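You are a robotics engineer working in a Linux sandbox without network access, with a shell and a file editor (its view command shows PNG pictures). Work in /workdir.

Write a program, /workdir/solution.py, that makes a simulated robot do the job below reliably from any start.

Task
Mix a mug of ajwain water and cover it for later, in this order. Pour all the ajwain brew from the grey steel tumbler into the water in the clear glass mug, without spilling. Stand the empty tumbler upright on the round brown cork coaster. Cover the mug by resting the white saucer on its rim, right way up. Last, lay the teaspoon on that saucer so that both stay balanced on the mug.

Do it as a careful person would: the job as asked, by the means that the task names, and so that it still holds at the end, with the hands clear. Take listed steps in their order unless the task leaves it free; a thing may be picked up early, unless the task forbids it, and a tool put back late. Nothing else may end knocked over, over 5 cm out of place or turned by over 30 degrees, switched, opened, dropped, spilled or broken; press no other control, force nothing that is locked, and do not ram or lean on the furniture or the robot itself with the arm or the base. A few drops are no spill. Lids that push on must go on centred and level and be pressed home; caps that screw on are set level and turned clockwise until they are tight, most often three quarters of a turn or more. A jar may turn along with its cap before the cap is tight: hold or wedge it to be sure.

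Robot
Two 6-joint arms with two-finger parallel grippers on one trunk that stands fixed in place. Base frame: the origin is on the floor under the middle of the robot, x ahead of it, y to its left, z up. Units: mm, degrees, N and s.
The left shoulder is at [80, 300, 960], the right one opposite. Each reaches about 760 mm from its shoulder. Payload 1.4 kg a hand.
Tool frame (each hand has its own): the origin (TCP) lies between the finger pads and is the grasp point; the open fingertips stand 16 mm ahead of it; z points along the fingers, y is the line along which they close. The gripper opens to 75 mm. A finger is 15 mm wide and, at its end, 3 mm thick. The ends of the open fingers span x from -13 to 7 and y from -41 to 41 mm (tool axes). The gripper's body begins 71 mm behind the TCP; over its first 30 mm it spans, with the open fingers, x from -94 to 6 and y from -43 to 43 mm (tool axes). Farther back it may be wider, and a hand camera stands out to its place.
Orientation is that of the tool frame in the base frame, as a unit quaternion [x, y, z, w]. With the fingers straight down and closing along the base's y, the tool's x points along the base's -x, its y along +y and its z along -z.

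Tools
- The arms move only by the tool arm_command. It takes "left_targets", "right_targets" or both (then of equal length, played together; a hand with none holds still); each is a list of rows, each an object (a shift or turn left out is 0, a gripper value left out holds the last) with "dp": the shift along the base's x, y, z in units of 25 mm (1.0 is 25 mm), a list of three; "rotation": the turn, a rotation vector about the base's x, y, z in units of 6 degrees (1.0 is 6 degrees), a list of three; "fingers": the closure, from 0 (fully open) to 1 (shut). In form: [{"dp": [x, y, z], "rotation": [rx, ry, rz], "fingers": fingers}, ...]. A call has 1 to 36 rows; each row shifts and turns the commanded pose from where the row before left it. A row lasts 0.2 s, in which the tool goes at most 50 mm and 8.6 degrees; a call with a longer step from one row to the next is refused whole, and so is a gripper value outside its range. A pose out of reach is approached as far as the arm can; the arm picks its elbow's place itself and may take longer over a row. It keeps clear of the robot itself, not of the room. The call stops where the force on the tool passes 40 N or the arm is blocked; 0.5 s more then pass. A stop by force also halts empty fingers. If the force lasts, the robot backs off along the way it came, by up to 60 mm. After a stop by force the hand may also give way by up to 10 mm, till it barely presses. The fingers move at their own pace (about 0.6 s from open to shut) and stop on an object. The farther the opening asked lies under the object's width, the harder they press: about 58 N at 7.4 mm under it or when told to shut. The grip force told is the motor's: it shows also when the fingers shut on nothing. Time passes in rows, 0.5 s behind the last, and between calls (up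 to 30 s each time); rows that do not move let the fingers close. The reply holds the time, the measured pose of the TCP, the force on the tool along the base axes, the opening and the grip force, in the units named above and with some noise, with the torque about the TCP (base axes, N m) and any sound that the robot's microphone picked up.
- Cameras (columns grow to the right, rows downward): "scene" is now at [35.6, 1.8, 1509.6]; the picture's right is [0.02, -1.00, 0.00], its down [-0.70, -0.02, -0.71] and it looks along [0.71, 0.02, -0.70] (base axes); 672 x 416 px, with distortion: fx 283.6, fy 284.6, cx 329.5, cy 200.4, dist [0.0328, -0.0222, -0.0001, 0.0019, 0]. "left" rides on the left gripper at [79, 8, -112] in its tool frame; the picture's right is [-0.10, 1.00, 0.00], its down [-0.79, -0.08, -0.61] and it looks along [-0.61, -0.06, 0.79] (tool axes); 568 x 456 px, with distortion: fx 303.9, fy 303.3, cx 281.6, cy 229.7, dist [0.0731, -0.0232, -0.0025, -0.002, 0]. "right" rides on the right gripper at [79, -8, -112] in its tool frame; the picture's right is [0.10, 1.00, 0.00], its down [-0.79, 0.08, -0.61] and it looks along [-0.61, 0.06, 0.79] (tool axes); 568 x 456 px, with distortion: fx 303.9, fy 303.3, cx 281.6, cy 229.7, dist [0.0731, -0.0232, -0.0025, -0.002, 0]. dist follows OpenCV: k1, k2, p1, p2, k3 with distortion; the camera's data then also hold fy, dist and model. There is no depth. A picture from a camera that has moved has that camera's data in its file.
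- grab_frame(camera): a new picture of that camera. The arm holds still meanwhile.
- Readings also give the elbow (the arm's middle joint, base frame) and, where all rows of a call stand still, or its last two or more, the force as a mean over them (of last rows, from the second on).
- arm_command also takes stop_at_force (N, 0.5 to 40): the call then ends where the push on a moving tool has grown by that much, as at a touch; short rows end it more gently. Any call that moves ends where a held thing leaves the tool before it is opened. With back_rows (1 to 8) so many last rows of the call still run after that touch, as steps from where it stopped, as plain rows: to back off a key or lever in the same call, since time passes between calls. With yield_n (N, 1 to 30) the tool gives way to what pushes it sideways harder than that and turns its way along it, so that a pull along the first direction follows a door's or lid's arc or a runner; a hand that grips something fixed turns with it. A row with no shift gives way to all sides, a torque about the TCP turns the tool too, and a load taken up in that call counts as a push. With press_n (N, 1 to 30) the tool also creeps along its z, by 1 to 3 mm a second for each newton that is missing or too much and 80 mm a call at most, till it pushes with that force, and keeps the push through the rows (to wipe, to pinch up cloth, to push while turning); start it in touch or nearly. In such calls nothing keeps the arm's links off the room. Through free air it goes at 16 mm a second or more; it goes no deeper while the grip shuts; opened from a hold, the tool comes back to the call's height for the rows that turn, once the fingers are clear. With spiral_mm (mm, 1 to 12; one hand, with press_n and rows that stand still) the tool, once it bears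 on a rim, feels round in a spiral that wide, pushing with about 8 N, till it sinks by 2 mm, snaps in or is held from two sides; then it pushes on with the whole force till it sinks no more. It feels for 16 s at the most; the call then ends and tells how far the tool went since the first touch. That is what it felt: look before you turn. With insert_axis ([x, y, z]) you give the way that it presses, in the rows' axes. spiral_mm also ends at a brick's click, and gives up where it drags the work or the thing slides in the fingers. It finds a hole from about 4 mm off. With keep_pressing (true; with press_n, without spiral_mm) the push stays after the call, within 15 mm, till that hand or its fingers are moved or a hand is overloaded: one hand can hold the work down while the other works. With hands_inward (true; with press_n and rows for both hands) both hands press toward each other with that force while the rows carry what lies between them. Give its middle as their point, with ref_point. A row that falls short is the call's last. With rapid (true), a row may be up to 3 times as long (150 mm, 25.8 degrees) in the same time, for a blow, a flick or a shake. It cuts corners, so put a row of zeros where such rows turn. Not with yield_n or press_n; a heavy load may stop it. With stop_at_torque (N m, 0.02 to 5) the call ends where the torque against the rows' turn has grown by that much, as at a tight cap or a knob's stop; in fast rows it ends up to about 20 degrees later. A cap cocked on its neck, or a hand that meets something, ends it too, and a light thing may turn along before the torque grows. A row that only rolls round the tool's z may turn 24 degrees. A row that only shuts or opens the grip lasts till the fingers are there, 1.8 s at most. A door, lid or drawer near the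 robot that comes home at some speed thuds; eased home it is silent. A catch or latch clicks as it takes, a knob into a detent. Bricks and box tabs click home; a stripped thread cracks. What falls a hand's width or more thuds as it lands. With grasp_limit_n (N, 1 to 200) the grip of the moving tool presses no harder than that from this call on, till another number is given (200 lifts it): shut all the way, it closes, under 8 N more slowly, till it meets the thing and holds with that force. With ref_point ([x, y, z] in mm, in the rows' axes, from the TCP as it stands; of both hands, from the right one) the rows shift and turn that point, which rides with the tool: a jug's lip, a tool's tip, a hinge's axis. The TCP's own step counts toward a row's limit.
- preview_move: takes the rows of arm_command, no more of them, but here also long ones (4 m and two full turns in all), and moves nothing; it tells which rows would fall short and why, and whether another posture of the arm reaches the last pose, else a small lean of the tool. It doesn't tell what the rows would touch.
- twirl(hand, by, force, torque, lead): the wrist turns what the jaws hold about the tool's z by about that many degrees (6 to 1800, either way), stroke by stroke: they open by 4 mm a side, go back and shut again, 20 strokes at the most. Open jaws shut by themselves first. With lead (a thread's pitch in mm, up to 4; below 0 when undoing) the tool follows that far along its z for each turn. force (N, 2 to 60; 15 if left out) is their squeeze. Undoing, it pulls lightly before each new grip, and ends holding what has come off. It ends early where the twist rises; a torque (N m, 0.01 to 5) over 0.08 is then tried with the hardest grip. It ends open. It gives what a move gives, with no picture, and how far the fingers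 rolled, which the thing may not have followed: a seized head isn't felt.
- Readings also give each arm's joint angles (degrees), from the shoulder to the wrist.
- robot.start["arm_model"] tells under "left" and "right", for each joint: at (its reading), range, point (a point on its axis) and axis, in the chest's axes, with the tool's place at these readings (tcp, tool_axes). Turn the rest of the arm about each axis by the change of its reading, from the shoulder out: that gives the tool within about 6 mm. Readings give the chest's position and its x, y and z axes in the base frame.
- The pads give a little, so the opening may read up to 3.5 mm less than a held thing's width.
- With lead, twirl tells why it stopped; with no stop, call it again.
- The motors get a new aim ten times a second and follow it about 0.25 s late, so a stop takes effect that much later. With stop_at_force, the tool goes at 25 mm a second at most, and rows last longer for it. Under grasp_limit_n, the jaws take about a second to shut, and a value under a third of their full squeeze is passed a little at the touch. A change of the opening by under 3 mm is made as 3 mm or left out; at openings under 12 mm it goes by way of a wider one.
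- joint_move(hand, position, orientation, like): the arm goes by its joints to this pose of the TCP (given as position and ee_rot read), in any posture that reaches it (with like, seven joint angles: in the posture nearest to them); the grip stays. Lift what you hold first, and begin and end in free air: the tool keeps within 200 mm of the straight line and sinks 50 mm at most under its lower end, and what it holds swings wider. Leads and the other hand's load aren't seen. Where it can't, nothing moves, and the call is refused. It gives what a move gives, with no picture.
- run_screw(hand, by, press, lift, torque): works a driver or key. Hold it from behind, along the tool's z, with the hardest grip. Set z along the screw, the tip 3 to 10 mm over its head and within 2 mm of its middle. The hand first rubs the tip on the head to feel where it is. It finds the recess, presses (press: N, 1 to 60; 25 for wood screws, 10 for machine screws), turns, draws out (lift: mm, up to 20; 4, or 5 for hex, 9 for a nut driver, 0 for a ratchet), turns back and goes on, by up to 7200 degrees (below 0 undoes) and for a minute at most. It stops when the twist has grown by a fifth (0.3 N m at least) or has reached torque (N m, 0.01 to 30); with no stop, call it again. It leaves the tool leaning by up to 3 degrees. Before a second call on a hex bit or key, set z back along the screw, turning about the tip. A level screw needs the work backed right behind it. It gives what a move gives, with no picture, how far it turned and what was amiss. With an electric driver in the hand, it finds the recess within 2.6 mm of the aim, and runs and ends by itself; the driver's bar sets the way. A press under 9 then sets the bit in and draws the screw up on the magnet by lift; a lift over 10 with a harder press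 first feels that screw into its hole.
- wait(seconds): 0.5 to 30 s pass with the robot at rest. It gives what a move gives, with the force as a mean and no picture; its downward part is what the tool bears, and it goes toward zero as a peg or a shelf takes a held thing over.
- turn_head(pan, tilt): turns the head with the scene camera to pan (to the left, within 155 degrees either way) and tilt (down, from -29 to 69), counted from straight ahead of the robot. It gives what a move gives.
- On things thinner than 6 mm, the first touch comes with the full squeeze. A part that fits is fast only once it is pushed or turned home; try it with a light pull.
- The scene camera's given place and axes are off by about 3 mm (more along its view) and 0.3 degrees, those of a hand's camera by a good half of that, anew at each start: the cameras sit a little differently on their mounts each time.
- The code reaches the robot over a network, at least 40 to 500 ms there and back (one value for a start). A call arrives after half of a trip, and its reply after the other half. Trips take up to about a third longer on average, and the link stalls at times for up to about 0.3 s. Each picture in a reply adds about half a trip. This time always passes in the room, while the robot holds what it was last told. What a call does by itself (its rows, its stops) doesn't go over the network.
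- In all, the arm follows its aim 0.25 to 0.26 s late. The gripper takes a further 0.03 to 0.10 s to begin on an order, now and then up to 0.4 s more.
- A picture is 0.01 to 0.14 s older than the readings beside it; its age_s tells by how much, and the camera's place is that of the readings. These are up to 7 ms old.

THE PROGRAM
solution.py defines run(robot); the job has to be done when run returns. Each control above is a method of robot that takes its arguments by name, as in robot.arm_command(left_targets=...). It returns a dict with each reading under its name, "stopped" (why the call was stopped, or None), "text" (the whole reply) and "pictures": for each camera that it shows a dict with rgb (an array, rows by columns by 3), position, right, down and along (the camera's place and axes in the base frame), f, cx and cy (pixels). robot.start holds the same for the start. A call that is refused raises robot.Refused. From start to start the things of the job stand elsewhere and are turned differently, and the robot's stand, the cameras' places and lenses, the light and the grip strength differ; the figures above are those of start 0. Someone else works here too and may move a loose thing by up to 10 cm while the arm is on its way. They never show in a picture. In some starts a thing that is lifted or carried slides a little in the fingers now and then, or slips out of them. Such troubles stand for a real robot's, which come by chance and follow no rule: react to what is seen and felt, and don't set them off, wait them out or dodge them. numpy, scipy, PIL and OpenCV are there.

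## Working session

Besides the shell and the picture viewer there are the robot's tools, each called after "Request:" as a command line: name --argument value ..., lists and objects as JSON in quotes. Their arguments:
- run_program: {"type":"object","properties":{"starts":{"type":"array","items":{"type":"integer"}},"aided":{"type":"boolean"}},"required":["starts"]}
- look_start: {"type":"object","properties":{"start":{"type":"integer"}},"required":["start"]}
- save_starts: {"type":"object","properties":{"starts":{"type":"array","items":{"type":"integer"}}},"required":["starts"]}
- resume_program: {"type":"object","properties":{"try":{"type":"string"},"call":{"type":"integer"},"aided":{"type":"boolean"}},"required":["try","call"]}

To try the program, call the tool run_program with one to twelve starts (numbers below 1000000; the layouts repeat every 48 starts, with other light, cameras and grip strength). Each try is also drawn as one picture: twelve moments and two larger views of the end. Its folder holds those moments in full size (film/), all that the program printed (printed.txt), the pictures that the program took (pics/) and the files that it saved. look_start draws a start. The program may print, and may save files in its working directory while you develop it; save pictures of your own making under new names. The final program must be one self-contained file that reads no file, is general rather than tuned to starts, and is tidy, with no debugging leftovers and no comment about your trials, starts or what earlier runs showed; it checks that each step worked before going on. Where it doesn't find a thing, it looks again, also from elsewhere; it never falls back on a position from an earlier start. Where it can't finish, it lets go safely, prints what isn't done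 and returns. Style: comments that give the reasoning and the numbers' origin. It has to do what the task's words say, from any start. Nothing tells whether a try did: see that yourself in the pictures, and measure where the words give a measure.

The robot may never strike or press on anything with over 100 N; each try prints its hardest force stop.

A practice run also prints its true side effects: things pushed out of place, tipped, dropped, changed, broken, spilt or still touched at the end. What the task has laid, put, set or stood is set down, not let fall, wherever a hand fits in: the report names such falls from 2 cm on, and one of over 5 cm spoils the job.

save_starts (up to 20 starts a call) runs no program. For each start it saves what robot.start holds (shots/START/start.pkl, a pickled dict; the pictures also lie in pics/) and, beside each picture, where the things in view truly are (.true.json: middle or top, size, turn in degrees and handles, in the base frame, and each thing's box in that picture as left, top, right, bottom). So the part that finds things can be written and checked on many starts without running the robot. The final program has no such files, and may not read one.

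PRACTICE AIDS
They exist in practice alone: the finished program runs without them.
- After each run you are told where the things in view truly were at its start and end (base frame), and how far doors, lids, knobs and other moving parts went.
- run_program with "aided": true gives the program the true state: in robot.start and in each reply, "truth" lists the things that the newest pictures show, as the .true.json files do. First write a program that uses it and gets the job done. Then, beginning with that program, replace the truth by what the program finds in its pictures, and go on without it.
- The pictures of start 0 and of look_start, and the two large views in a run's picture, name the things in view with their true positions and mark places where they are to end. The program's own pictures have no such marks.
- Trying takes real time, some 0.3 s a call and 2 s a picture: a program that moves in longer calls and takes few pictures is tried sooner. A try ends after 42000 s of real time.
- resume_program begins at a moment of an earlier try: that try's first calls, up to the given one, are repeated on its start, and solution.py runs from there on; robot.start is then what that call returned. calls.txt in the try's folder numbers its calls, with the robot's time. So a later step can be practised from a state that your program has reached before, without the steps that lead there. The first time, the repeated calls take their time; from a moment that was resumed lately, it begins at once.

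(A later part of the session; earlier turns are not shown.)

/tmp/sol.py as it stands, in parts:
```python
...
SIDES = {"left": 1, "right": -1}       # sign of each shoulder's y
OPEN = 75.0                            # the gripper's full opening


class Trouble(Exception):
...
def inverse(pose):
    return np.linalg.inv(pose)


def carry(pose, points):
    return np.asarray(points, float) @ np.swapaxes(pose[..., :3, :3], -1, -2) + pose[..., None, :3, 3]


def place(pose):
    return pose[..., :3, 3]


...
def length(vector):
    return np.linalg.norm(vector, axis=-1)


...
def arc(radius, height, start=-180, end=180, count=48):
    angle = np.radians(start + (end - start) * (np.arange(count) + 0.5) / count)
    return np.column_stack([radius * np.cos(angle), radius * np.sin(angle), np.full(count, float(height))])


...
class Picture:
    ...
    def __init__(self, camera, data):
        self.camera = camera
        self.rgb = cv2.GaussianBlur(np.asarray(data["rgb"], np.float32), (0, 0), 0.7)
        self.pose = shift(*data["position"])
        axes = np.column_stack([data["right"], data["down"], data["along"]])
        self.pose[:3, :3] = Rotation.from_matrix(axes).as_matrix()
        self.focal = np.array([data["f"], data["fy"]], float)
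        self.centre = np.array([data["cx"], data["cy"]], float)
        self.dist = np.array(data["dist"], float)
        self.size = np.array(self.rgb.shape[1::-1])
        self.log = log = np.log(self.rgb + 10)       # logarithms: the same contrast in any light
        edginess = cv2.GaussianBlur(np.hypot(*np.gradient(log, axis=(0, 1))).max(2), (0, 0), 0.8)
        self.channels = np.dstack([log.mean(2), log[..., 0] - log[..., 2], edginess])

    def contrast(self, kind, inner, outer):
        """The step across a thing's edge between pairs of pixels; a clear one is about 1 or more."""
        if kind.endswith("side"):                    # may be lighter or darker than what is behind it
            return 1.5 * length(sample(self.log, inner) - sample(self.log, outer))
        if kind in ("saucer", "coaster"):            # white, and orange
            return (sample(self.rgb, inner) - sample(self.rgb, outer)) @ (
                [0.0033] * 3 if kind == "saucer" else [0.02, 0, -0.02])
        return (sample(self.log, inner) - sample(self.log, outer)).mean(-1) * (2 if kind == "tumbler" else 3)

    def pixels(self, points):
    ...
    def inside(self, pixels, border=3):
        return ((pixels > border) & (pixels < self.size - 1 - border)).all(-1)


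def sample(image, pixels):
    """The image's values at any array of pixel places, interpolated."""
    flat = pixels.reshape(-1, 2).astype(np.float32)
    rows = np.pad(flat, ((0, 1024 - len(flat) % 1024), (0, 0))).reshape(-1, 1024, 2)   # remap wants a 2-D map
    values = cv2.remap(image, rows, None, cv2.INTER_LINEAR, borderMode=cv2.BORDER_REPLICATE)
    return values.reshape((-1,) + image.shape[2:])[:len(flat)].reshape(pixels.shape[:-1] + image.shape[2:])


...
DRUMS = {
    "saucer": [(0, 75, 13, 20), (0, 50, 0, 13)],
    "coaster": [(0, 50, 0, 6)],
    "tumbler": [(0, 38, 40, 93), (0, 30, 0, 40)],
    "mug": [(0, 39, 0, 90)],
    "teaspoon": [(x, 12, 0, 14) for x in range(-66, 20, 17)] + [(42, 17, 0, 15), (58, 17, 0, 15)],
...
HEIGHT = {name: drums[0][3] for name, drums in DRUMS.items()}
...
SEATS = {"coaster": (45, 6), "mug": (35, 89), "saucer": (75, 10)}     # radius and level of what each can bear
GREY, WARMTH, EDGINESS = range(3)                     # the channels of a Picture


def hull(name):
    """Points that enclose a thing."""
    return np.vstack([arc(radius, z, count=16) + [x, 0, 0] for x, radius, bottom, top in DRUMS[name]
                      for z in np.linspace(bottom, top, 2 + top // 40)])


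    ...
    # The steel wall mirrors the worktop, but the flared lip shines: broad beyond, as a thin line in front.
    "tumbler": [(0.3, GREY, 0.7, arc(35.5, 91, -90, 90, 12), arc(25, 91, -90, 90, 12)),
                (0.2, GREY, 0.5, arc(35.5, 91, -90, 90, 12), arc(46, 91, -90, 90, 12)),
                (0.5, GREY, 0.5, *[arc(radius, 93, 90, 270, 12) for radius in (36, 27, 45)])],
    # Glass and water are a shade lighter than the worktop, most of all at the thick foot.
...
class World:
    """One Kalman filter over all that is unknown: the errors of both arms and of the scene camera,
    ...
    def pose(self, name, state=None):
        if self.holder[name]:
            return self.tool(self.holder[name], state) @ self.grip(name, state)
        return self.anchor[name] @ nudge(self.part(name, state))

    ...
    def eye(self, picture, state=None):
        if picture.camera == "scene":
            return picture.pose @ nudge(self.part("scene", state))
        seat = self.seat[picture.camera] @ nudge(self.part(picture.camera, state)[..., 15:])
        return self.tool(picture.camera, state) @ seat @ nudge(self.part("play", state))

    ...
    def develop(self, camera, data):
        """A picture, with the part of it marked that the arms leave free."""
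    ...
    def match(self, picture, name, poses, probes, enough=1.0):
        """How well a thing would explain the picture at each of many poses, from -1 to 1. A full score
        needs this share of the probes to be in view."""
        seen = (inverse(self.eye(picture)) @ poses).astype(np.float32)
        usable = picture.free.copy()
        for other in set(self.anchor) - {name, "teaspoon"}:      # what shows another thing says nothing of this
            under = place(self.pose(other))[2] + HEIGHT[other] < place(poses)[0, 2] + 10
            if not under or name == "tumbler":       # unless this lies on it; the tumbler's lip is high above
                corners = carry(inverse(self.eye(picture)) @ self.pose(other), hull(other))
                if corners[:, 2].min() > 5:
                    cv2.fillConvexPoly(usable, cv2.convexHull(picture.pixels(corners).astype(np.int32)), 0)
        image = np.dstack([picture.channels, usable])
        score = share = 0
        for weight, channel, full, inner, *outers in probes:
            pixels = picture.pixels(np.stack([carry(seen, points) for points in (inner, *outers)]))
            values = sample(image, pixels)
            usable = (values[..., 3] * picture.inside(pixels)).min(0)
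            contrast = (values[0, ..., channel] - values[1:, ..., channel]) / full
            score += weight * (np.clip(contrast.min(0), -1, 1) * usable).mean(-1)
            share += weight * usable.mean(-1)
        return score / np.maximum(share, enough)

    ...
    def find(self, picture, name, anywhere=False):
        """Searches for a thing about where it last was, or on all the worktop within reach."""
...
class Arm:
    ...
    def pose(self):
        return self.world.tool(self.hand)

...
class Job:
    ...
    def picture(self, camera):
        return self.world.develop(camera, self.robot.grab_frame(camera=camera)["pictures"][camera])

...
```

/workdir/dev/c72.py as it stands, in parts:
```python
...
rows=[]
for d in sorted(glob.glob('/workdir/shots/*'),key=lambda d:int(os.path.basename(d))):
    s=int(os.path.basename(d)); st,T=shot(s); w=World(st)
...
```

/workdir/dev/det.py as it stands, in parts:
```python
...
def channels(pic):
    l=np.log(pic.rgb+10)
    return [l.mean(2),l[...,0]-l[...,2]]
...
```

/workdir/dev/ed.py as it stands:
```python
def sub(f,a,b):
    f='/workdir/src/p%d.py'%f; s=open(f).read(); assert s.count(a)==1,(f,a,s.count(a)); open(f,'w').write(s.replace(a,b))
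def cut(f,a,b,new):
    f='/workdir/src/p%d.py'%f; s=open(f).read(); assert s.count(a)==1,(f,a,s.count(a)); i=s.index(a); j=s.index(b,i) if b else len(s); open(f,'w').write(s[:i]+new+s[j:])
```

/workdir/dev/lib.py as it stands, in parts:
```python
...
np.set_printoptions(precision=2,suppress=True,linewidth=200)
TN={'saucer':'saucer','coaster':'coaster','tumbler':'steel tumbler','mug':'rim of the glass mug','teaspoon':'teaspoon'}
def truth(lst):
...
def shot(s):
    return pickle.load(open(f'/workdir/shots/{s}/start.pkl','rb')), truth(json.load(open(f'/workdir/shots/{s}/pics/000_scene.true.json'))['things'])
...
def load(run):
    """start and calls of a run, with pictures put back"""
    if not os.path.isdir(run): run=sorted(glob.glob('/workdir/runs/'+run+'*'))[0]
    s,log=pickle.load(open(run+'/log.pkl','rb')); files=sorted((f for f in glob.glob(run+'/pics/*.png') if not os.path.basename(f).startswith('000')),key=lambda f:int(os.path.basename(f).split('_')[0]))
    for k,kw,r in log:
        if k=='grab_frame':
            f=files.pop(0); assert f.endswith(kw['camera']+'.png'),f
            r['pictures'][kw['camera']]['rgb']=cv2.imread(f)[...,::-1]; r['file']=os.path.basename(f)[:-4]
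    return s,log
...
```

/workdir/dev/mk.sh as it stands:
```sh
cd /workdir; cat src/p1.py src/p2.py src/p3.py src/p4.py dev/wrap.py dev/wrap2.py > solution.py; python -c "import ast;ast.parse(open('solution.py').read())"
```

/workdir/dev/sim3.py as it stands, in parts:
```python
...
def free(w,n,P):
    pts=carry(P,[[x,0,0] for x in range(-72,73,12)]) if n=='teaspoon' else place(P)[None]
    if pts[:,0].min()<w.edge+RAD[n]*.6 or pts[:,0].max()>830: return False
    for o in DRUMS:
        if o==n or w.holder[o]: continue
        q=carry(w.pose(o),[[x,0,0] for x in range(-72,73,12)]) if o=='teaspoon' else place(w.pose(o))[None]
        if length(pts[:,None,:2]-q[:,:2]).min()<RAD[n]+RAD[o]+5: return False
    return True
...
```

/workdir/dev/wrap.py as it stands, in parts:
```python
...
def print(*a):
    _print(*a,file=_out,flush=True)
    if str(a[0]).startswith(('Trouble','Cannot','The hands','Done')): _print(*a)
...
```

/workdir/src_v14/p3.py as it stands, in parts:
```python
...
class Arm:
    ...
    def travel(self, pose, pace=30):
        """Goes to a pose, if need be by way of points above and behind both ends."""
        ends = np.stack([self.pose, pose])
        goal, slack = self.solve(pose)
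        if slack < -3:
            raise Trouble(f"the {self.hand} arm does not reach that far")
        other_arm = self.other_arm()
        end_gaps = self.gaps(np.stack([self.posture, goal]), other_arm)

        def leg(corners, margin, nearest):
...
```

```bash
cd /workdir/dev; cat > c73.py <<'EOF'
from lib import *
import sys
res=[]
for d in sorted(glob.glob('/workdir/shots/*'),key=lambda d:int(os.path.basename(d))):
    s=int(os.path.basename(d)); st,T=shot(s); w=World(st); pic=w.develop('scene',st['pictures']['scene'])
    out={}
    for rep in range(2):
        for n in DRUMS:
            if not out.get(n): out[n]=w.find(pic,n,True)
    e={n:(place(w.pose(n))-place(T[n]))[:2] for n in DRUMS if out[n] and n in T}
    m=np.median([e[n] for n in e],0)
    rel={n:length(e[n]-m) for n in e}
    miss=[n for n in DRUMS if not out[n]]
    res.append(rel.get('tumbler',np.nan))
    if 'tumbler' in miss or 'coaster' in miss or max(rel[n] for n in rel if n!='teaspoon')>3: print(s,'missing',miss,{n[:3]:round(v,1) for n,v in rel.items()})
print(np.nanmean(res),np.nanmax(res),np.isnan(res).sum())
EOF
echo OLD; OMP_NUM_THREADS=2 python c73.py
python - <<'EOF'
from ed import *
sub(1,"""        self.channels = np.dstack([log.mean(2), log[..., 0] - log[..., 2], edginess])
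""","""        grey, warmth = log.mean(2), log[..., 0] - log[..., 2]
        # Cork is as bright as the tumbler's lip, but warmer by 0.5: this dims it to the worktop's grey.
        dimmed = grey - 3 * np.maximum(warmth - np.median(warmth) - 0.1, 0)
        self.channels = [grey, warmth, edginess, np.maximum(dimmed, np.minimum(grey, np.percentile(grey, 25)))]
""")
sub(1,"""        return (sample(self.log, inner) - sample(self.log, outer)).mean(-1) * (2 if kind == "tumbler" else 3)
""","""        channel, gain = (SHINE, 2) if kind == "tumbler" else (GREY, 3)
        return gain * (sample(self.channels[channel], inner) - sample(self.channels[channel], outer))
""")
sub(2,"""GREY, WARMTH, EDGINESS = range(3)                     # the channels of a Picture
""","")
sub(1,"""OPEN = 75.0                            # the gripper's full opening
""","""OPEN = 75.0                            # the gripper's full opening
GREY, WARMTH, EDGINESS, SHINE = range(4)     # the channels of a Picture
""")
sub(2,"""    "tumbler": [(0.3, GREY, 0.7, arc(35.5, 91, -90, 90, 12), arc(25, 91, -90, 90, 12)),
                (0.2, GREY, 0.5, arc(35.5, 91, -90, 90, 12), arc(46, 91, -90, 90, 12)),
                (0.5, GREY, 0.5, *[""","""    "tumbler": [(0.3, SHINE, 0.7, arc(35.5, 91, -90, 90, 12), arc(25, 91, -90, 90, 12)),
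                (0.2, SHINE, 0.5, arc(35.5, 91, -90, 90, 12), arc(46, 91, -90, 90, 12)),
                (0.5, SHINE, 0.5, *[""")
cut(2,"        usable = picture.free.copy()\n","        return score / np.maximum(share, enough)","""        free = picture.free.copy()
        for other in set(self.anchor) - {name, "teaspoon"}:      # what shows another thing says nothing of this
            under = place(self.pose(other))[2] + HEIGHT[other] < place(poses)[0, 2] + 10
            corners = carry(inverse(self.eye(picture)) @ self.pose(other), hull(other))
            if not under and corners[:, 2].min() > 5:
                cv2.fillConvexPoly(free, cv2.convexHull(picture.pixels(corners).astype(np.int32)), 0)
        score = share = 0
        for weight, channel, full, inner, *outers in probes:
            pixels = picture.pixels(np.stack([carry(seen, points) for points in (inner, *outers)]))
            values = sample(picture.channels[channel], pixels)
            usable = (sample(free, pixels) * picture.inside(pixels)).min(0)
            score += weight * (np.clip((values[0] - values[1:]).min(0) / full, -1, 1) * usable).mean(-1)
            share += weight * usable.mean(-1)
""")
EOF
grep -n "channels" ../src/*.py; echo NEW; OMP_NUM_THREADS=2 python c73.py
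```

```text
OLD
4 missing [] {'sau': np.float64(0.7), 'coa': np.float64(2.1), 'tum': np.float64(3.3), 'mug': np.float64(1.4), 'tea': np.float64(6.0)}
5 missing [] {'sau': np.float64(0.9), 'coa': np.float64(1.2), 'tum': np.float64(3.1), 'mug': np.float64(0.2), 'tea': np.float64(12.7)}
6 missing ['tumbler', 'teaspoon'] {'sau': np.float64(2.0), 'coa': np.float64(0.8), 'mug': np.float64(0.1)}
10 missing [] {'sau': np.float64(1.5), 'coa': np.float64(0.1), 'tum': np.float64(3.5), 'mug': np.float64(0.9), 'tea': np.float64(5.1)}
11 missing [] {'sau': np.float64(4.8), 'coa': np.float64(2.5), 'tum': np.float64(5.1), 'mug': np.float64(2.7), 'tea': np.float64(8.1)}
12 missing [] {'sau': np.float64(2.1), 'coa': np.float64(1.3), 'tum': np.float64(4.3), 'mug': np.float64(1.5), 'tea': np.float64(2.2)}
13 missing [] {'sau': np.float64(1.5), 'coa': np.float64(0.6), 'tum': np.float64(3.2), 'mug': np.float64(1.8), 'tea': np.float64(8.8)}
14 missing ['teaspoon'] {'sau': np.float64(3.1), 'coa': np.float64(1.4), 'tum': np.float64(3.5), 'mug': np.float64(2.0)}
15 missing ['coaster'] {'sau': np.float64(7.2), 'tum': np.float64(10.4), 'mug': np.float64(7.7), 'tea': np.float64(7.0)}
16 missing [] {'sau': np.float64(2.0), 'coa': np.float64(0.0), 'tum': np.float64(1.8), 'mug': np.float64(3.0), 'tea': np.float64(3.8)}
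18 missing [] {'sau': np.float64(0.1), 'coa': np.float64(0.9), 'tum': np.float64(3.1), 'mug': np.float64(0.1), 'tea': np.float64(9.5)}
19 missing ['tumbler'] {'sau': np.float64(0.7), 'coa': np.float64(0.4), 'mug': np.float64(0.5), 'tea': np.float64(9.7)}
20 missing ['saucer'] {'coa': np.float64(0.4), 'tum': np.float64(3.3), 'mug': np.float64(0.6), 'tea': np.float64(5.2)}
21 missing [] {'sau': np.float64(0.7), 'coa': np.float64(1.9), 'tum': np.float64(4.0), 'mug': np.float64(1.6), 'tea': np.float64(4.9)}
22 missing [] {'sau': np.float64(1.2), 'coa': np.float64(2.4), 'tum': np.float64(5.5), 'mug': np.float64(2.2), 'tea': np.float64(2.9)}
24 missing ['tumbler'] {'sau': np.float64(1.6), 'coa': np.float64(2.6), 'mug': np.float64(1.5), 'tea': np.float64(1.8)}
25 missing ['teaspoon'] {'sau': np.float64(3.0), 'coa': np.float64(1.7), 'tum': np.float64(2.9), 'mug': np.float64(1.6)}
27 missing [] {'sau': np.float64(1.4), 'coa': np.float64(1.4), 'tum': np.float64(3.2), 'mug': np.float64(0.8), 'tea': np.float64(1.6)}
28 missing [] {'sau': np.float64(1.2), 'coa': np.float64(2.0), 'tum': np.float64(4.0), 'mug': np.float64(0.0), 'tea': np.float64(0.9)}
29 missing [] {'sau': np.float64(0.7), 'coa': np.float64(1.0), 'tum': np.float64(3.1), 'mug': np.float64(0.0), 'tea': np.float64(1.3)}
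37 missing [] {'sau': np.float64(0.0), 'coa': np.float64(3.0), 'tum': np.float64(5.7), 'mug': np.float64(1.4), 'tea': np.float64(7.2)}
39 missing [] {'sau': np.float64(0.3), 'coa': np.float64(0.7), 'tum': np.float64(3.4), 'mug': np.float64(0.0), 'tea': np.float64(3.9)}
41 missing [] {'sau': np.float64(3.3), 'coa': np.float64(1.1), 'tum': np.float64(1.1), 'mug': np.float64(0.3), 'tea': np.float64(1.6)}
43 missing [] {'sau': np.float64(3.6), 'coa': np.float64(1.0), 'tum': np.float64(4.0), 'mug': np.float64(2.4), 'tea': np.float64(9.3)}
46 missing [] {'sau': np.float64(0.8), 'coa': np.float64(0.7), 'tum': np.float64(3.9), 'mug': np.float64(0.0), 'tea': np.float64(8.4)}
49 missing [] {'sau': np.float64(1.9), 'coa': np.float64(0.9), 'tum': np.float64(3.2), 'mug': np.float64(1.0), 'tea': np.float64(10.7)}
50 missing [] {'sau': np.float64(1.1), 'coa': np.float64(1.1), 'tum': np.float64(3.5), 'mug': np.float64(0.0), 'tea': np.float64(10.3)}
54 missing ['teaspoon'] {'sau': np.float64(1.1), 'coa': np.float64(0.2), 'tum': np.float64(3.4), 'mug': np.float64(0.2)}
56 missing ['tumbler', 'teaspoon'] {'sau': np.float64(1.3), 'coa': np.float64(1.8), 'mug': np.float64(0.3)}
58 missing [] {'sau': np.float64(1.9), 'coa': np.float64(0.9), 'tum': np.float64(3.1), 'mug': np.float64(0.8), 'tea': np.float64(6.6)}
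59 missing [] {'sau': np.float64(3.4), 'coa': np.float64(3.8), 'tum': np.float64(8.1), 'mug': np.float64(0.9), 'tea': np.float64(7.9)}
255 missing ['tumbler'] {'sau': np.float64(0.5), 'coa': np.float64(2.0), 'mug': np.float64(0.5), 'tea': np.float64(6.5)}
303 missing ['coaster'] {'sau': np.float64(7.7), 'tum': np.float64(13.6), 'mug': np.float64(7.9), 'tea': np.float64(7.0)}
351 missing ['tumbler'] {'sau': np.float64(0.8), 'coa': np.float64(1.8), 'mug': np.float64(0.9), 'tea': np.float64(5.0)}
399 missing ['coaster'] {'sau': np.float64(5.6), 'tum': np.float64(15.5), 'mug': np.float64(4.7), 'tea': np.float64(4.4)}
3.371629663170558 15.460070960233358 6
../src/p1.py:26:GREY, WARMTH, EDGINESS, SHINE = range(4)     # the channels of a Picture
../src/p1.py:138:        self.channels = [grey, warmth, edginess, np.maximum(dimmed, np.minimum(grey, np.percentile(grey, 25)))]
../src/p1.py:148:        return gain * (sample(self.channels[channel], inner) - sample(self.channels[channel], outer))
../src/p2.py:359:            values = sample(picture.channels[channel], pixels)
NEW
4 missing [] {'sau': np.float64(0.7), 'coa': np.float64(2.0), 'tum': np.float64(3.2), 'mug': np.float64(1.5), 'tea': np.float64(6.0)}
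5 missing [] {'sau': np.float64(0.9), 'coa': np.float64(1.2), 'tum': np.float64(3.1), 'mug': np.float64(0.2), 'tea': np.float64(12.7)}
6 missing ['teaspoon'] {'sau': np.float64(1.9), 'coa': np.float64(0.3), 'tum': np.float64(3.4), 'mug': np.float64(0.3)}
10 missing [] {'sau': np.float64(1.5), 'coa': np.float64(0.1), 'tum': np.float64(3.5), 'mug': np.float64(0.9), 'tea': np.float64(5.1)}
11 missing [] {'sau': np.float64(4.8), 'coa': np.float64(2.5), 'tum': np.float64(5.1), 'mug': np.float64(2.7), 'tea': np.float64(8.1)}
12 missing [] {'sau': np.float64(2.1), 'coa': np.float64(1.3), 'tum': np.float64(4.3), 'mug': np.float64(1.5), 'tea': np.float64(2.2)}
13 missing [] {'sau': np.float64(1.5), 'coa': np.float64(0.7), 'tum': np.float64(3.1), 'mug': np.float64(1.7), 'tea': np.float64(8.6)}
14 missing ['teaspoon'] {'sau': np.float64(3.1), 'coa': np.float64(1.4), 'tum': np.float64(3.5), 'mug': np.float64(2.0)}
15 missing [] {'sau': np.float64(0.8), 'coa': np.float64(2.8), 'tum': np.float64(3.8), 'mug': np.float64(0.5), 'tea': np.float64(11.2)}
16 missing [] {'sau': np.float64(2.0), 'coa': np.float64(0.0), 'tum': np.float64(2.0), 'mug': np.float64(3.1), 'tea': np.float64(3.8)}
18 missing [] {'sau': np.float64(0.0), 'coa': np.float64(0.9), 'tum': np.float64(3.2), 'mug': np.float64(0.2), 'tea': np.float64(9.5)}
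19 missing [] {'sau': np.float64(1.2), 'coa': np.float64(0.2), 'tum': np.float64(4.1), 'mug': np.float64(0.5), 'tea': np.float64(10.0)}
21 missing [] {'sau': np.float64(0.7), 'coa': np.float64(1.9), 'tum': np.float64(4.0), 'mug': np.float64(1.6), 'tea': np.float64(4.9)}
22 missing [] {'sau': np.float64(0.6), 'coa': np.float64(2.3), 'tum': np.float64(4.7), 'mug': np.float64(1.1), 'tea': np.float64(2.7)}
24 missing ['tumbler'] {'sau': np.float64(1.6), 'coa': np.float64(2.6), 'mug': np.float64(1.5), 'tea': np.float64(1.8)}
25 missing ['teaspoon'] {'sau': np.float64(3.0), 'coa': np.float64(1.7), 'tum': np.float64(2.9), 'mug': np.float64(1.6)}
28 missing [] {'sau': np.float64(1.2), 'coa': np.float64(2.0), 'tum': np.float64(4.0), 'mug': np.float64(0.0), 'tea': np.float64(0.9)}
29 missing [] {'sau': np.float64(0.7), 'coa': np.float64(1.0), 'tum': np.float64(3.1), 'mug': np.float64(0.0), 'tea': np.float64(1.3)}
37 missing [] {'sau': np.float64(0.0), 'coa': np.float64(3.0), 'tum': np.float64(5.7), 'mug': np.float64(1.4), 'tea': np.float64(7.2)}
39 missing [] {'sau': np.float64(0.3), 'coa': np.float64(0.7), 'tum': np.float64(3.4), 'mug': np.float64(0.0), 'tea': np.float64(3.9)}
41 missing [] {'sau': np.float64(3.3), 'coa': np.float64(1.1), 'tum': np.float64(1.1), 'mug': np.float64(0.2), 'tea': np.float64(1.6)}
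43 missing [] {'sau': np.float64(3.6), 'coa': np.float64(1.0), 'tum': np.float64(4.0), 'mug': np.float64(2.5), 'tea': np.float64(9.3)}
46 missing [] {'sau': np.float64(0.8), 'coa': np.float64(0.7), 'tum': np.float64(3.9), 'mug': np.float64(0.0), 'tea': np.float64(8.4)}
49 missing [] {'sau': np.float64(1.9), 'coa': np.float64(0.9), 'tum': np.float64(3.2), 'mug': np.float64(1.0), 'tea': np.float64(10.7)}
50 missing [] {'sau': np.float64(1.1), 'coa': np.float64(1.1), 'tum': np.float64(3.5), 'mug': np.float64(0.0), 'tea': np.float64(10.3)}
54 missing ['teaspoon'] {'sau': np.float64(1.0), 'coa': np.float64(0.2), 'tum': np.float64(3.6), 'mug': np.float64(0.2)}
56 missing [] {'sau': np.float64(0.0), 'coa': np.float64(1.3), 'tum': np.float64(3.0), 'mug': np.float64(0.7), 'tea': np.float64(7.3)}
58 missing [] {'sau': np.float64(1.9), 'coa': np.float64(0.9), 'tum': np.float64(3.1), 'mug': np.float64(0.8), 'tea': np.float64(6.6)}
59 missing [] {'sau': np.float64(3.4), 'coa': np.float64(3.8), 'tum': np.float64(8.1), 'mug': np.float64(0.9), 'tea': np.float64(7.9)}
255 missing [] {'sau': np.float64(0.9), 'coa': np.float64(1.7), 'tum': np.float64(4.5), 'mug': np.float64(0.0), 'tea': np.float64(6.9)}
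303 missing [] {'sau': np.float64(1.3), 'coa': np.float64(1.5), 'tum': np.float64(3.7), 'mug': np.float64(0.4), 'tea': np.float64(10.3)}
351 missing [] {'sau': np.float64(1.5), 'coa': np.float64(1.5), 'tum': np.float64(4.1), 'mug': np.float64(0.0), 'tea': np.float64(5.9)}
399 missing [] {'sau': np.float64(1.1), 'coa': np.float64(2.8), 'tum': np.float64(4.3), 'mug': np.float64(0.6), 'tea': np.float64(5.0)}
2.9472234422297388 8.147718790244037 1
```

```bash
cd /workdir/dev; nproc; cat simall.sh; cat c68.py | head -40; sed -n 1,200p sim3.py | head -80
```

```text
2
cd /workdir/dev; export OMP_NUM_THREADS=1; python sim.py "$1[0::2]" > /tmp/a.txt & sleep 2; python sim.py "$1[1::2]" > /tmp/b.txt; wait; cat /tmp/a.txt /tmp/b.txt | sort -n | cut -c1-250
from lib import *
class R:
    class Refused(Exception): pass
    def joint_move(self,**k): raise self.Refused()
def restore(run,n):
    run='/workdir/runs/'+run; s,log=pickle.load(open(run+'/log.pkl','rb')); snap=pickle.load(open(run+'/snap.pkl','rb')); R.start=s; job=Job(R()); w=job.world
    w.__dict__.update(copy.deepcopy(snap[n][1])); job.log=log; job.snap=snap; return job,w
if __name__=='__main__':
  for run in sorted(glob.glob('/workdir/runs/038_start201')+glob.glob('/workdir/runs/04[56]_*')):
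    if not os.path.exists(run+'/snap.pkl'): continue
    snap=pickle.load(open(run+'/snap.pkl','rb'))
    ns=[n for n in snap if snap[n][1]['holder'].get('teaspoon') and not snap[n][1]['holder']['saucer'] and place(snap[n][1]['anchor']['saucer'])[2]>980 and not snap.get(max([k for k in snap if k<n]))[1]['holder']['teaspoon']]
    if not ns: continue
    job,w=restore(os.path.basename(run),ns[0]); arm=job.arms[w.holder['teaspoon']]; w.edge=383 if run[-3:] in ('260','201') else 333
    c,_,g=job.plan_held(arm,job.on_saucer)
    if g is None: continue
    def follow(path,pace):
        P=arm.poses(path)@w.grip('teaspoon'); x0=place(w.pose('teaspoon'))
        print(os.path.basename(run),x0.round(),'back %.0f'%(x0[0]-place(P)[:,0].min()),'len %.0f'%length(np.diff(place(P),axis=0)).sum(),'gap %.0f'%arm.gaps(path)[3:-3,1:].min(),'top %.0f'%place(P)[:,2].max(),'%.1fs'%(time.time()-t))
    arm.follow=follow; arm.check_aim=lambda:0; t=time.time(); arm.travel(job.tool_for(arm,g[0]),20)
"""offline, with random slides, slips, moves and stops"""
import sim; from sim import *
lib.ATTEMPTS=7
RAD={'mug':62,'saucer':78,'tumbler':38,'coaster':50,'teaspoon':14}
def free(w,n,P):
    pts=carry(P,[[x,0,0] for x in range(-72,73,12)]) if n=='teaspoon' else place(P)[None]
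    if pts[:,0].min()<w.edge+RAD[n]*.6 or pts[:,0].max()>830: return False
    for o in DRUMS:
        if o==n or w.holder[o]: continue
        q=carry(w.pose(o),[[x,0,0] for x in range(-72,73,12)]) if o=='teaspoon' else place(w.pose(o))[None]
        if length(pts[:,None,:2]-q[:,:2]).min()<RAD[n]+RAD[o]+5: return False
    return True
def go3(seed,rs):
    rng=np.random.default_rng([seed,rs]); d,T=shot(seed); f=Fake(d); out=[]; left={'slide':rng.integers(1,3),'slip':rng.random()<.5,'move':rng.random()<.8,'stop':rng.random()<.3}
    mover=rng.choice(list(DRUMS))
    def look(self,camera,sought=(),anywhere=False):
        w=self.world; f.job=self
        for name in sought:
            if name not in w.anchor: w.stand(name,T[name])
        if left['move'] and f.want and list(sought)==[mover] and camera=='scene' and not w.holder[mover] and place(w.pose(mover))[2]<COUNTER+2 and not (mover=='coaster' and length(w.offset('tumbler','coaster'))<50 and not w.holder['tumbler']) and not (mover=='mug' and self.covered()):
            left['move']=0
            for _ in range(100):
                a=rng.uniform(-np.pi,np.pi); v=rng.uniform(30,100)*np.array([np.cos(a),np.sin(a)]); P=shift(*v)@w.pose(mover)@turn('z',rng.uniform(-15,15))
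                if free(w,mover,P) and min(length((place(P)-a.chain.base)[:2]) for a in self.arms.values())<(600 if mover=='teaspoon' else 700): w.stand(mover,P); out.append('MOVE-%s%s'%(mover[:3],place(P)[:2].round())); break
        return {n:True for n in DRUMS}
    def cg(self,arm):
        w=self.world; n=arm.held
        if n!='teaspoon' and left['slide'] and rng.random()<.35 and lean(w.pose(n))<30:
            left['slide']-=1
            if n=='tumbler': x,z,sw=rng.uniform(-5,18),rng.uniform(-13,6),rng.uniform(-15,32); S=shift(x,0,z)@turn('y',sw)
            else: x,z,sw=rng.uniform(-8,8),rng.uniform(0,8),rng.uniform(-20,20); S=shift(x,0,z)@turn('y',sw)
            w.anchor[n]=S@w.anchor[n]; out.append('SLIDE-%s(%.0f %.0f %.0f)'%(n[:3],x,z,sw))
        return 1
    ac=Fake.arm_command
    def cmd(left_targets=None,right_targets=None,**k):
        h='left' if left_targets else 'right'; rows=left_targets or right_targets
        for r in rows: assert 0<=r.get('fingers',0)<=1
        stop=None; w=f.job and f.job.world; n=f.job and f.job.arms[h].held
        if f.want and 'fingers' not in rows[0] and left['stop'] and rng.random()<.03: left['stop']=0; stop='force'; rows=rows[:len(rows)//2+1]; out.append('STOP')
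        r=ac(f,**{h+'_targets':rows}); r['stopped']=stop
        if n and n!='tumbler' and left['slip'] and rng.random()<.2 and 'fingers' not in rows[0]:
            P=f.cmd[h]@w.grip(n); P=shift(*place(P)[:2],COUNTER)@turn('z',bearing(P[:3,0]))
            if free(w,n,P): left['slip']=0; f.w[h]=r[h+'_grip_width']=0; r['stopped']='left the tool'; out.append('SLIP-%s%s'%(n[:3],place(P)[:2].round()))
        for k in SIDES: r[k+'_grip_width']+=.1
        return r
    f.arm_command=cmd
    door=[t['centre'][0] for t in json.load(open(f'/workdir/shots/{seed}/pics/000_scene.true.json'))['things'] if 'counter cupboard' in t['name']]
    World.find_edge=lambda w,p: setattr(w,'edge',door[0]-41 if door else 383 if seed==7 else 333)
    Job.look=look; Job.check_grip=cg; Job.picture=lambda *a:None; World.water_colour=lambda *a:np.full(2,np.nan); World.dark_share=lambda w,p:float(place(w.pose('teaspoon'))[2]>950)
    def pick(self,arm,name,grip):
        f.job=self; f.want=name; g=np.argmin([abs(g-grip).sum() for g,_ in grips(name)]); out.append('%s:%s%d'%(name[:3],arm.hand[0].upper(),g)); return sim._pick(self,arm,name,grip)
    Job.pick=pick
    def rk(self):
        f.want='teaspoon'; sim._rake(self); out.append('RAKE')
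    Job.rake=rk
    lib.print=lambda *a: a[0]=='fetch' or out.append(' '.join(map(str,a)).replace('Trouble: ','!')[:60])
    t=time.time()
    try: run(f)
    except Exception as e: out.append('CRASH '+repr(e)+' @'+'>'.join(fr.name for fr in traceback.extract_tb(e.__traceback__)[2:]))
    out=[k+('x%d'%n if (n:=len(list(g)))>1 else '') for k,g in itertools.groupby(out)]
    w=f.job.world; print('OK ' if out[-1]=='Done.' else 'BAD',seed,rs,'%.0fs'%(time.time()-t),' '.join(out)[:900],'off %.0f'%length(w.offset('tumbler','coaster')),flush=True)
if __name__=='__main__':
    for s in eval(sys.argv[2]): go3(s,int(sys.argv[1]))
```

```bash
cd /workdir/dev; export OMP_NUM_THREADS=1; (python c68.py > /tmp/c68.txt 2>&1 &) ; timeout 500 python sim3.py 71 "[23,26,27,28,29,31,32,33,35,36]" 2>&1 | cut -c1-200; cat /tmp/c68.txt
```

```text
OK  23 71 19s tum:L0 SLIDE-tum(-0 -12 14) MOVE-mug[ 555. -175.] tea:L15 SLIP-tea[496.  -2.] !the teaspoon slipped out of the fingers. sau:R0 tea:R15 Done. off 0
OK  26 71 17s tum:L0 SLIDE-tum(11 5 -7) tum:L0 SLIDE-tum(0 -11 12) sau:R0 MOVE-tea[ 468. -150.] tea:L21 Done. off 0
OK  27 71 12s tum:L0 STOP !the left arm was stopped (force). sau:R1 SLIP-sau[ 624. -297.] !the saucer slipped out of the fingers. sau:R1 tea:R12 Done. off 0
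OK  28 71 11s tum:L0 SLIDE-tum(10 -8 15) MOVE-mug[619.  44.] SLIDE-tum(11 5 4) sau:L0 tea:R21 Done. off 0
OK  29 71 13s tum:L0 MOVE-sau[ 613. -342.] sau:R1 tea:R16 Done. off 0
OK  31 71 42s tum:R0 SLIDE-tum(18 4 22) tum:L0 MOVE-sau[ 419. -422.] sau:R1 tea:R15 Done. off 0
OK  32 71 18s tum:L0 sau:R0 STOP !the right arm was stopped (force). MOVE-tea[ 471. -261.] tea:R21 Done. off 0
OK  33 71 67s tum:L1 SLIDE-tum(-1 -5 24) SLIDE-tum(-2 -9 17) tum:L0 sau:R0 MOVE-tea[391. -80.] tea:L21 Done. off 0
OK  35 71 57s tum:L0 SLIDE-tum(8 -11 29) tum:L0 MOVE-coa[679. 334.] sau:R0 tea:L6 SLIP-tea[ 426. -107.] !the teaspoon slipped out of the fingers. tea:L6 Done. off 0
OK  36 71 159s tum:L0 SLIDE-tum(6 4 16) sau:R1 tea:R15 Done. off 0
038_start201 [ 500. -110.  942.] back 32 len 358 gap 26 top 1078 0.6s
045_start239 [ 405. -156.  938.] back 0 len 350 gap 44 top 1091 0.2s
045_start240 [ 395. -228.  937.] back -0 len 339 gap 28 top 1082 0.2s
045_start241 [470. -86. 939.] back 0 len 271 gap 16 top 1090 0.4s
045_start242 [ 372. -152.  937.] back 0 len 439 gap 38 top 1079 0.3s
045_start244 [437. -41. 940.] back 0 len 328 gap 26 top 1080 0.2s
045_start245 [ 388. -120.  940.] back 0 len 299 gap 27 top 1082 0.2s
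045_start246 [ 423. -259.  937.] back 0 len 371 gap 37 top 1082 0.2s
045_start247 [ 508. -351.  938.] back 0 len 376 gap 32 top 1082 0.2s
045_start248 [434. 147. 937.] back 0 len 310 gap 33 top 1082 0.2s
045_start249 [ 494. -111.  939.] back 32 len 367 gap 19 top 1079 0.6s
046_start243 [ 397. -203.  940.] back 0 len 381 gap 30 top 1052 0.2s
046_start252 [382. -39. 937.] back -0 len 324 gap 36 top 1083 0.3s
046_start253 [418. -93. 939.] back 0 len 350 gap 30 top 1093 0.2s
046_start254 [ 477. -320.  937.] back 0 len 372 gap 32 top 1082 0.2s
046_start255 [ 445. -169.  938.] back 0 len 304 gap 32 top 1080 0.3s
046_start256 [ 383. -101.  939.] back 0 len 275 gap 18 top 1079 0.3s
046_start257 [398. -99. 938.] back 0 len 394 gap 12 top 1081 0.7s
046_start258 [ 428. -262.  939.] back 0 len 369 gap 28 top 1087 0.2s
046_start260 [ 469. -121.  938.] back 0 len 343 gap 2 top 1041 0.5s
046_start261 [467. 105. 938.] back 0 len 272 gap 17 top 1078 0.3s
046_start360 [543.  62. 939.] back 21 len 310 gap 27 top 1096 0.3s
```

```bash
cd /workdir; python - <<'EOF'
import sys; sys.path.insert(0,'dev')
from ed import *
sub(3,'"""Goes to a pose, if need be by way of points above and behind both ends."""','"""Goes to a pose, if need be by way of points above, behind or beside both ends."""')
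EOF
sh dev/mk.sh
```

```text
(no output)
```

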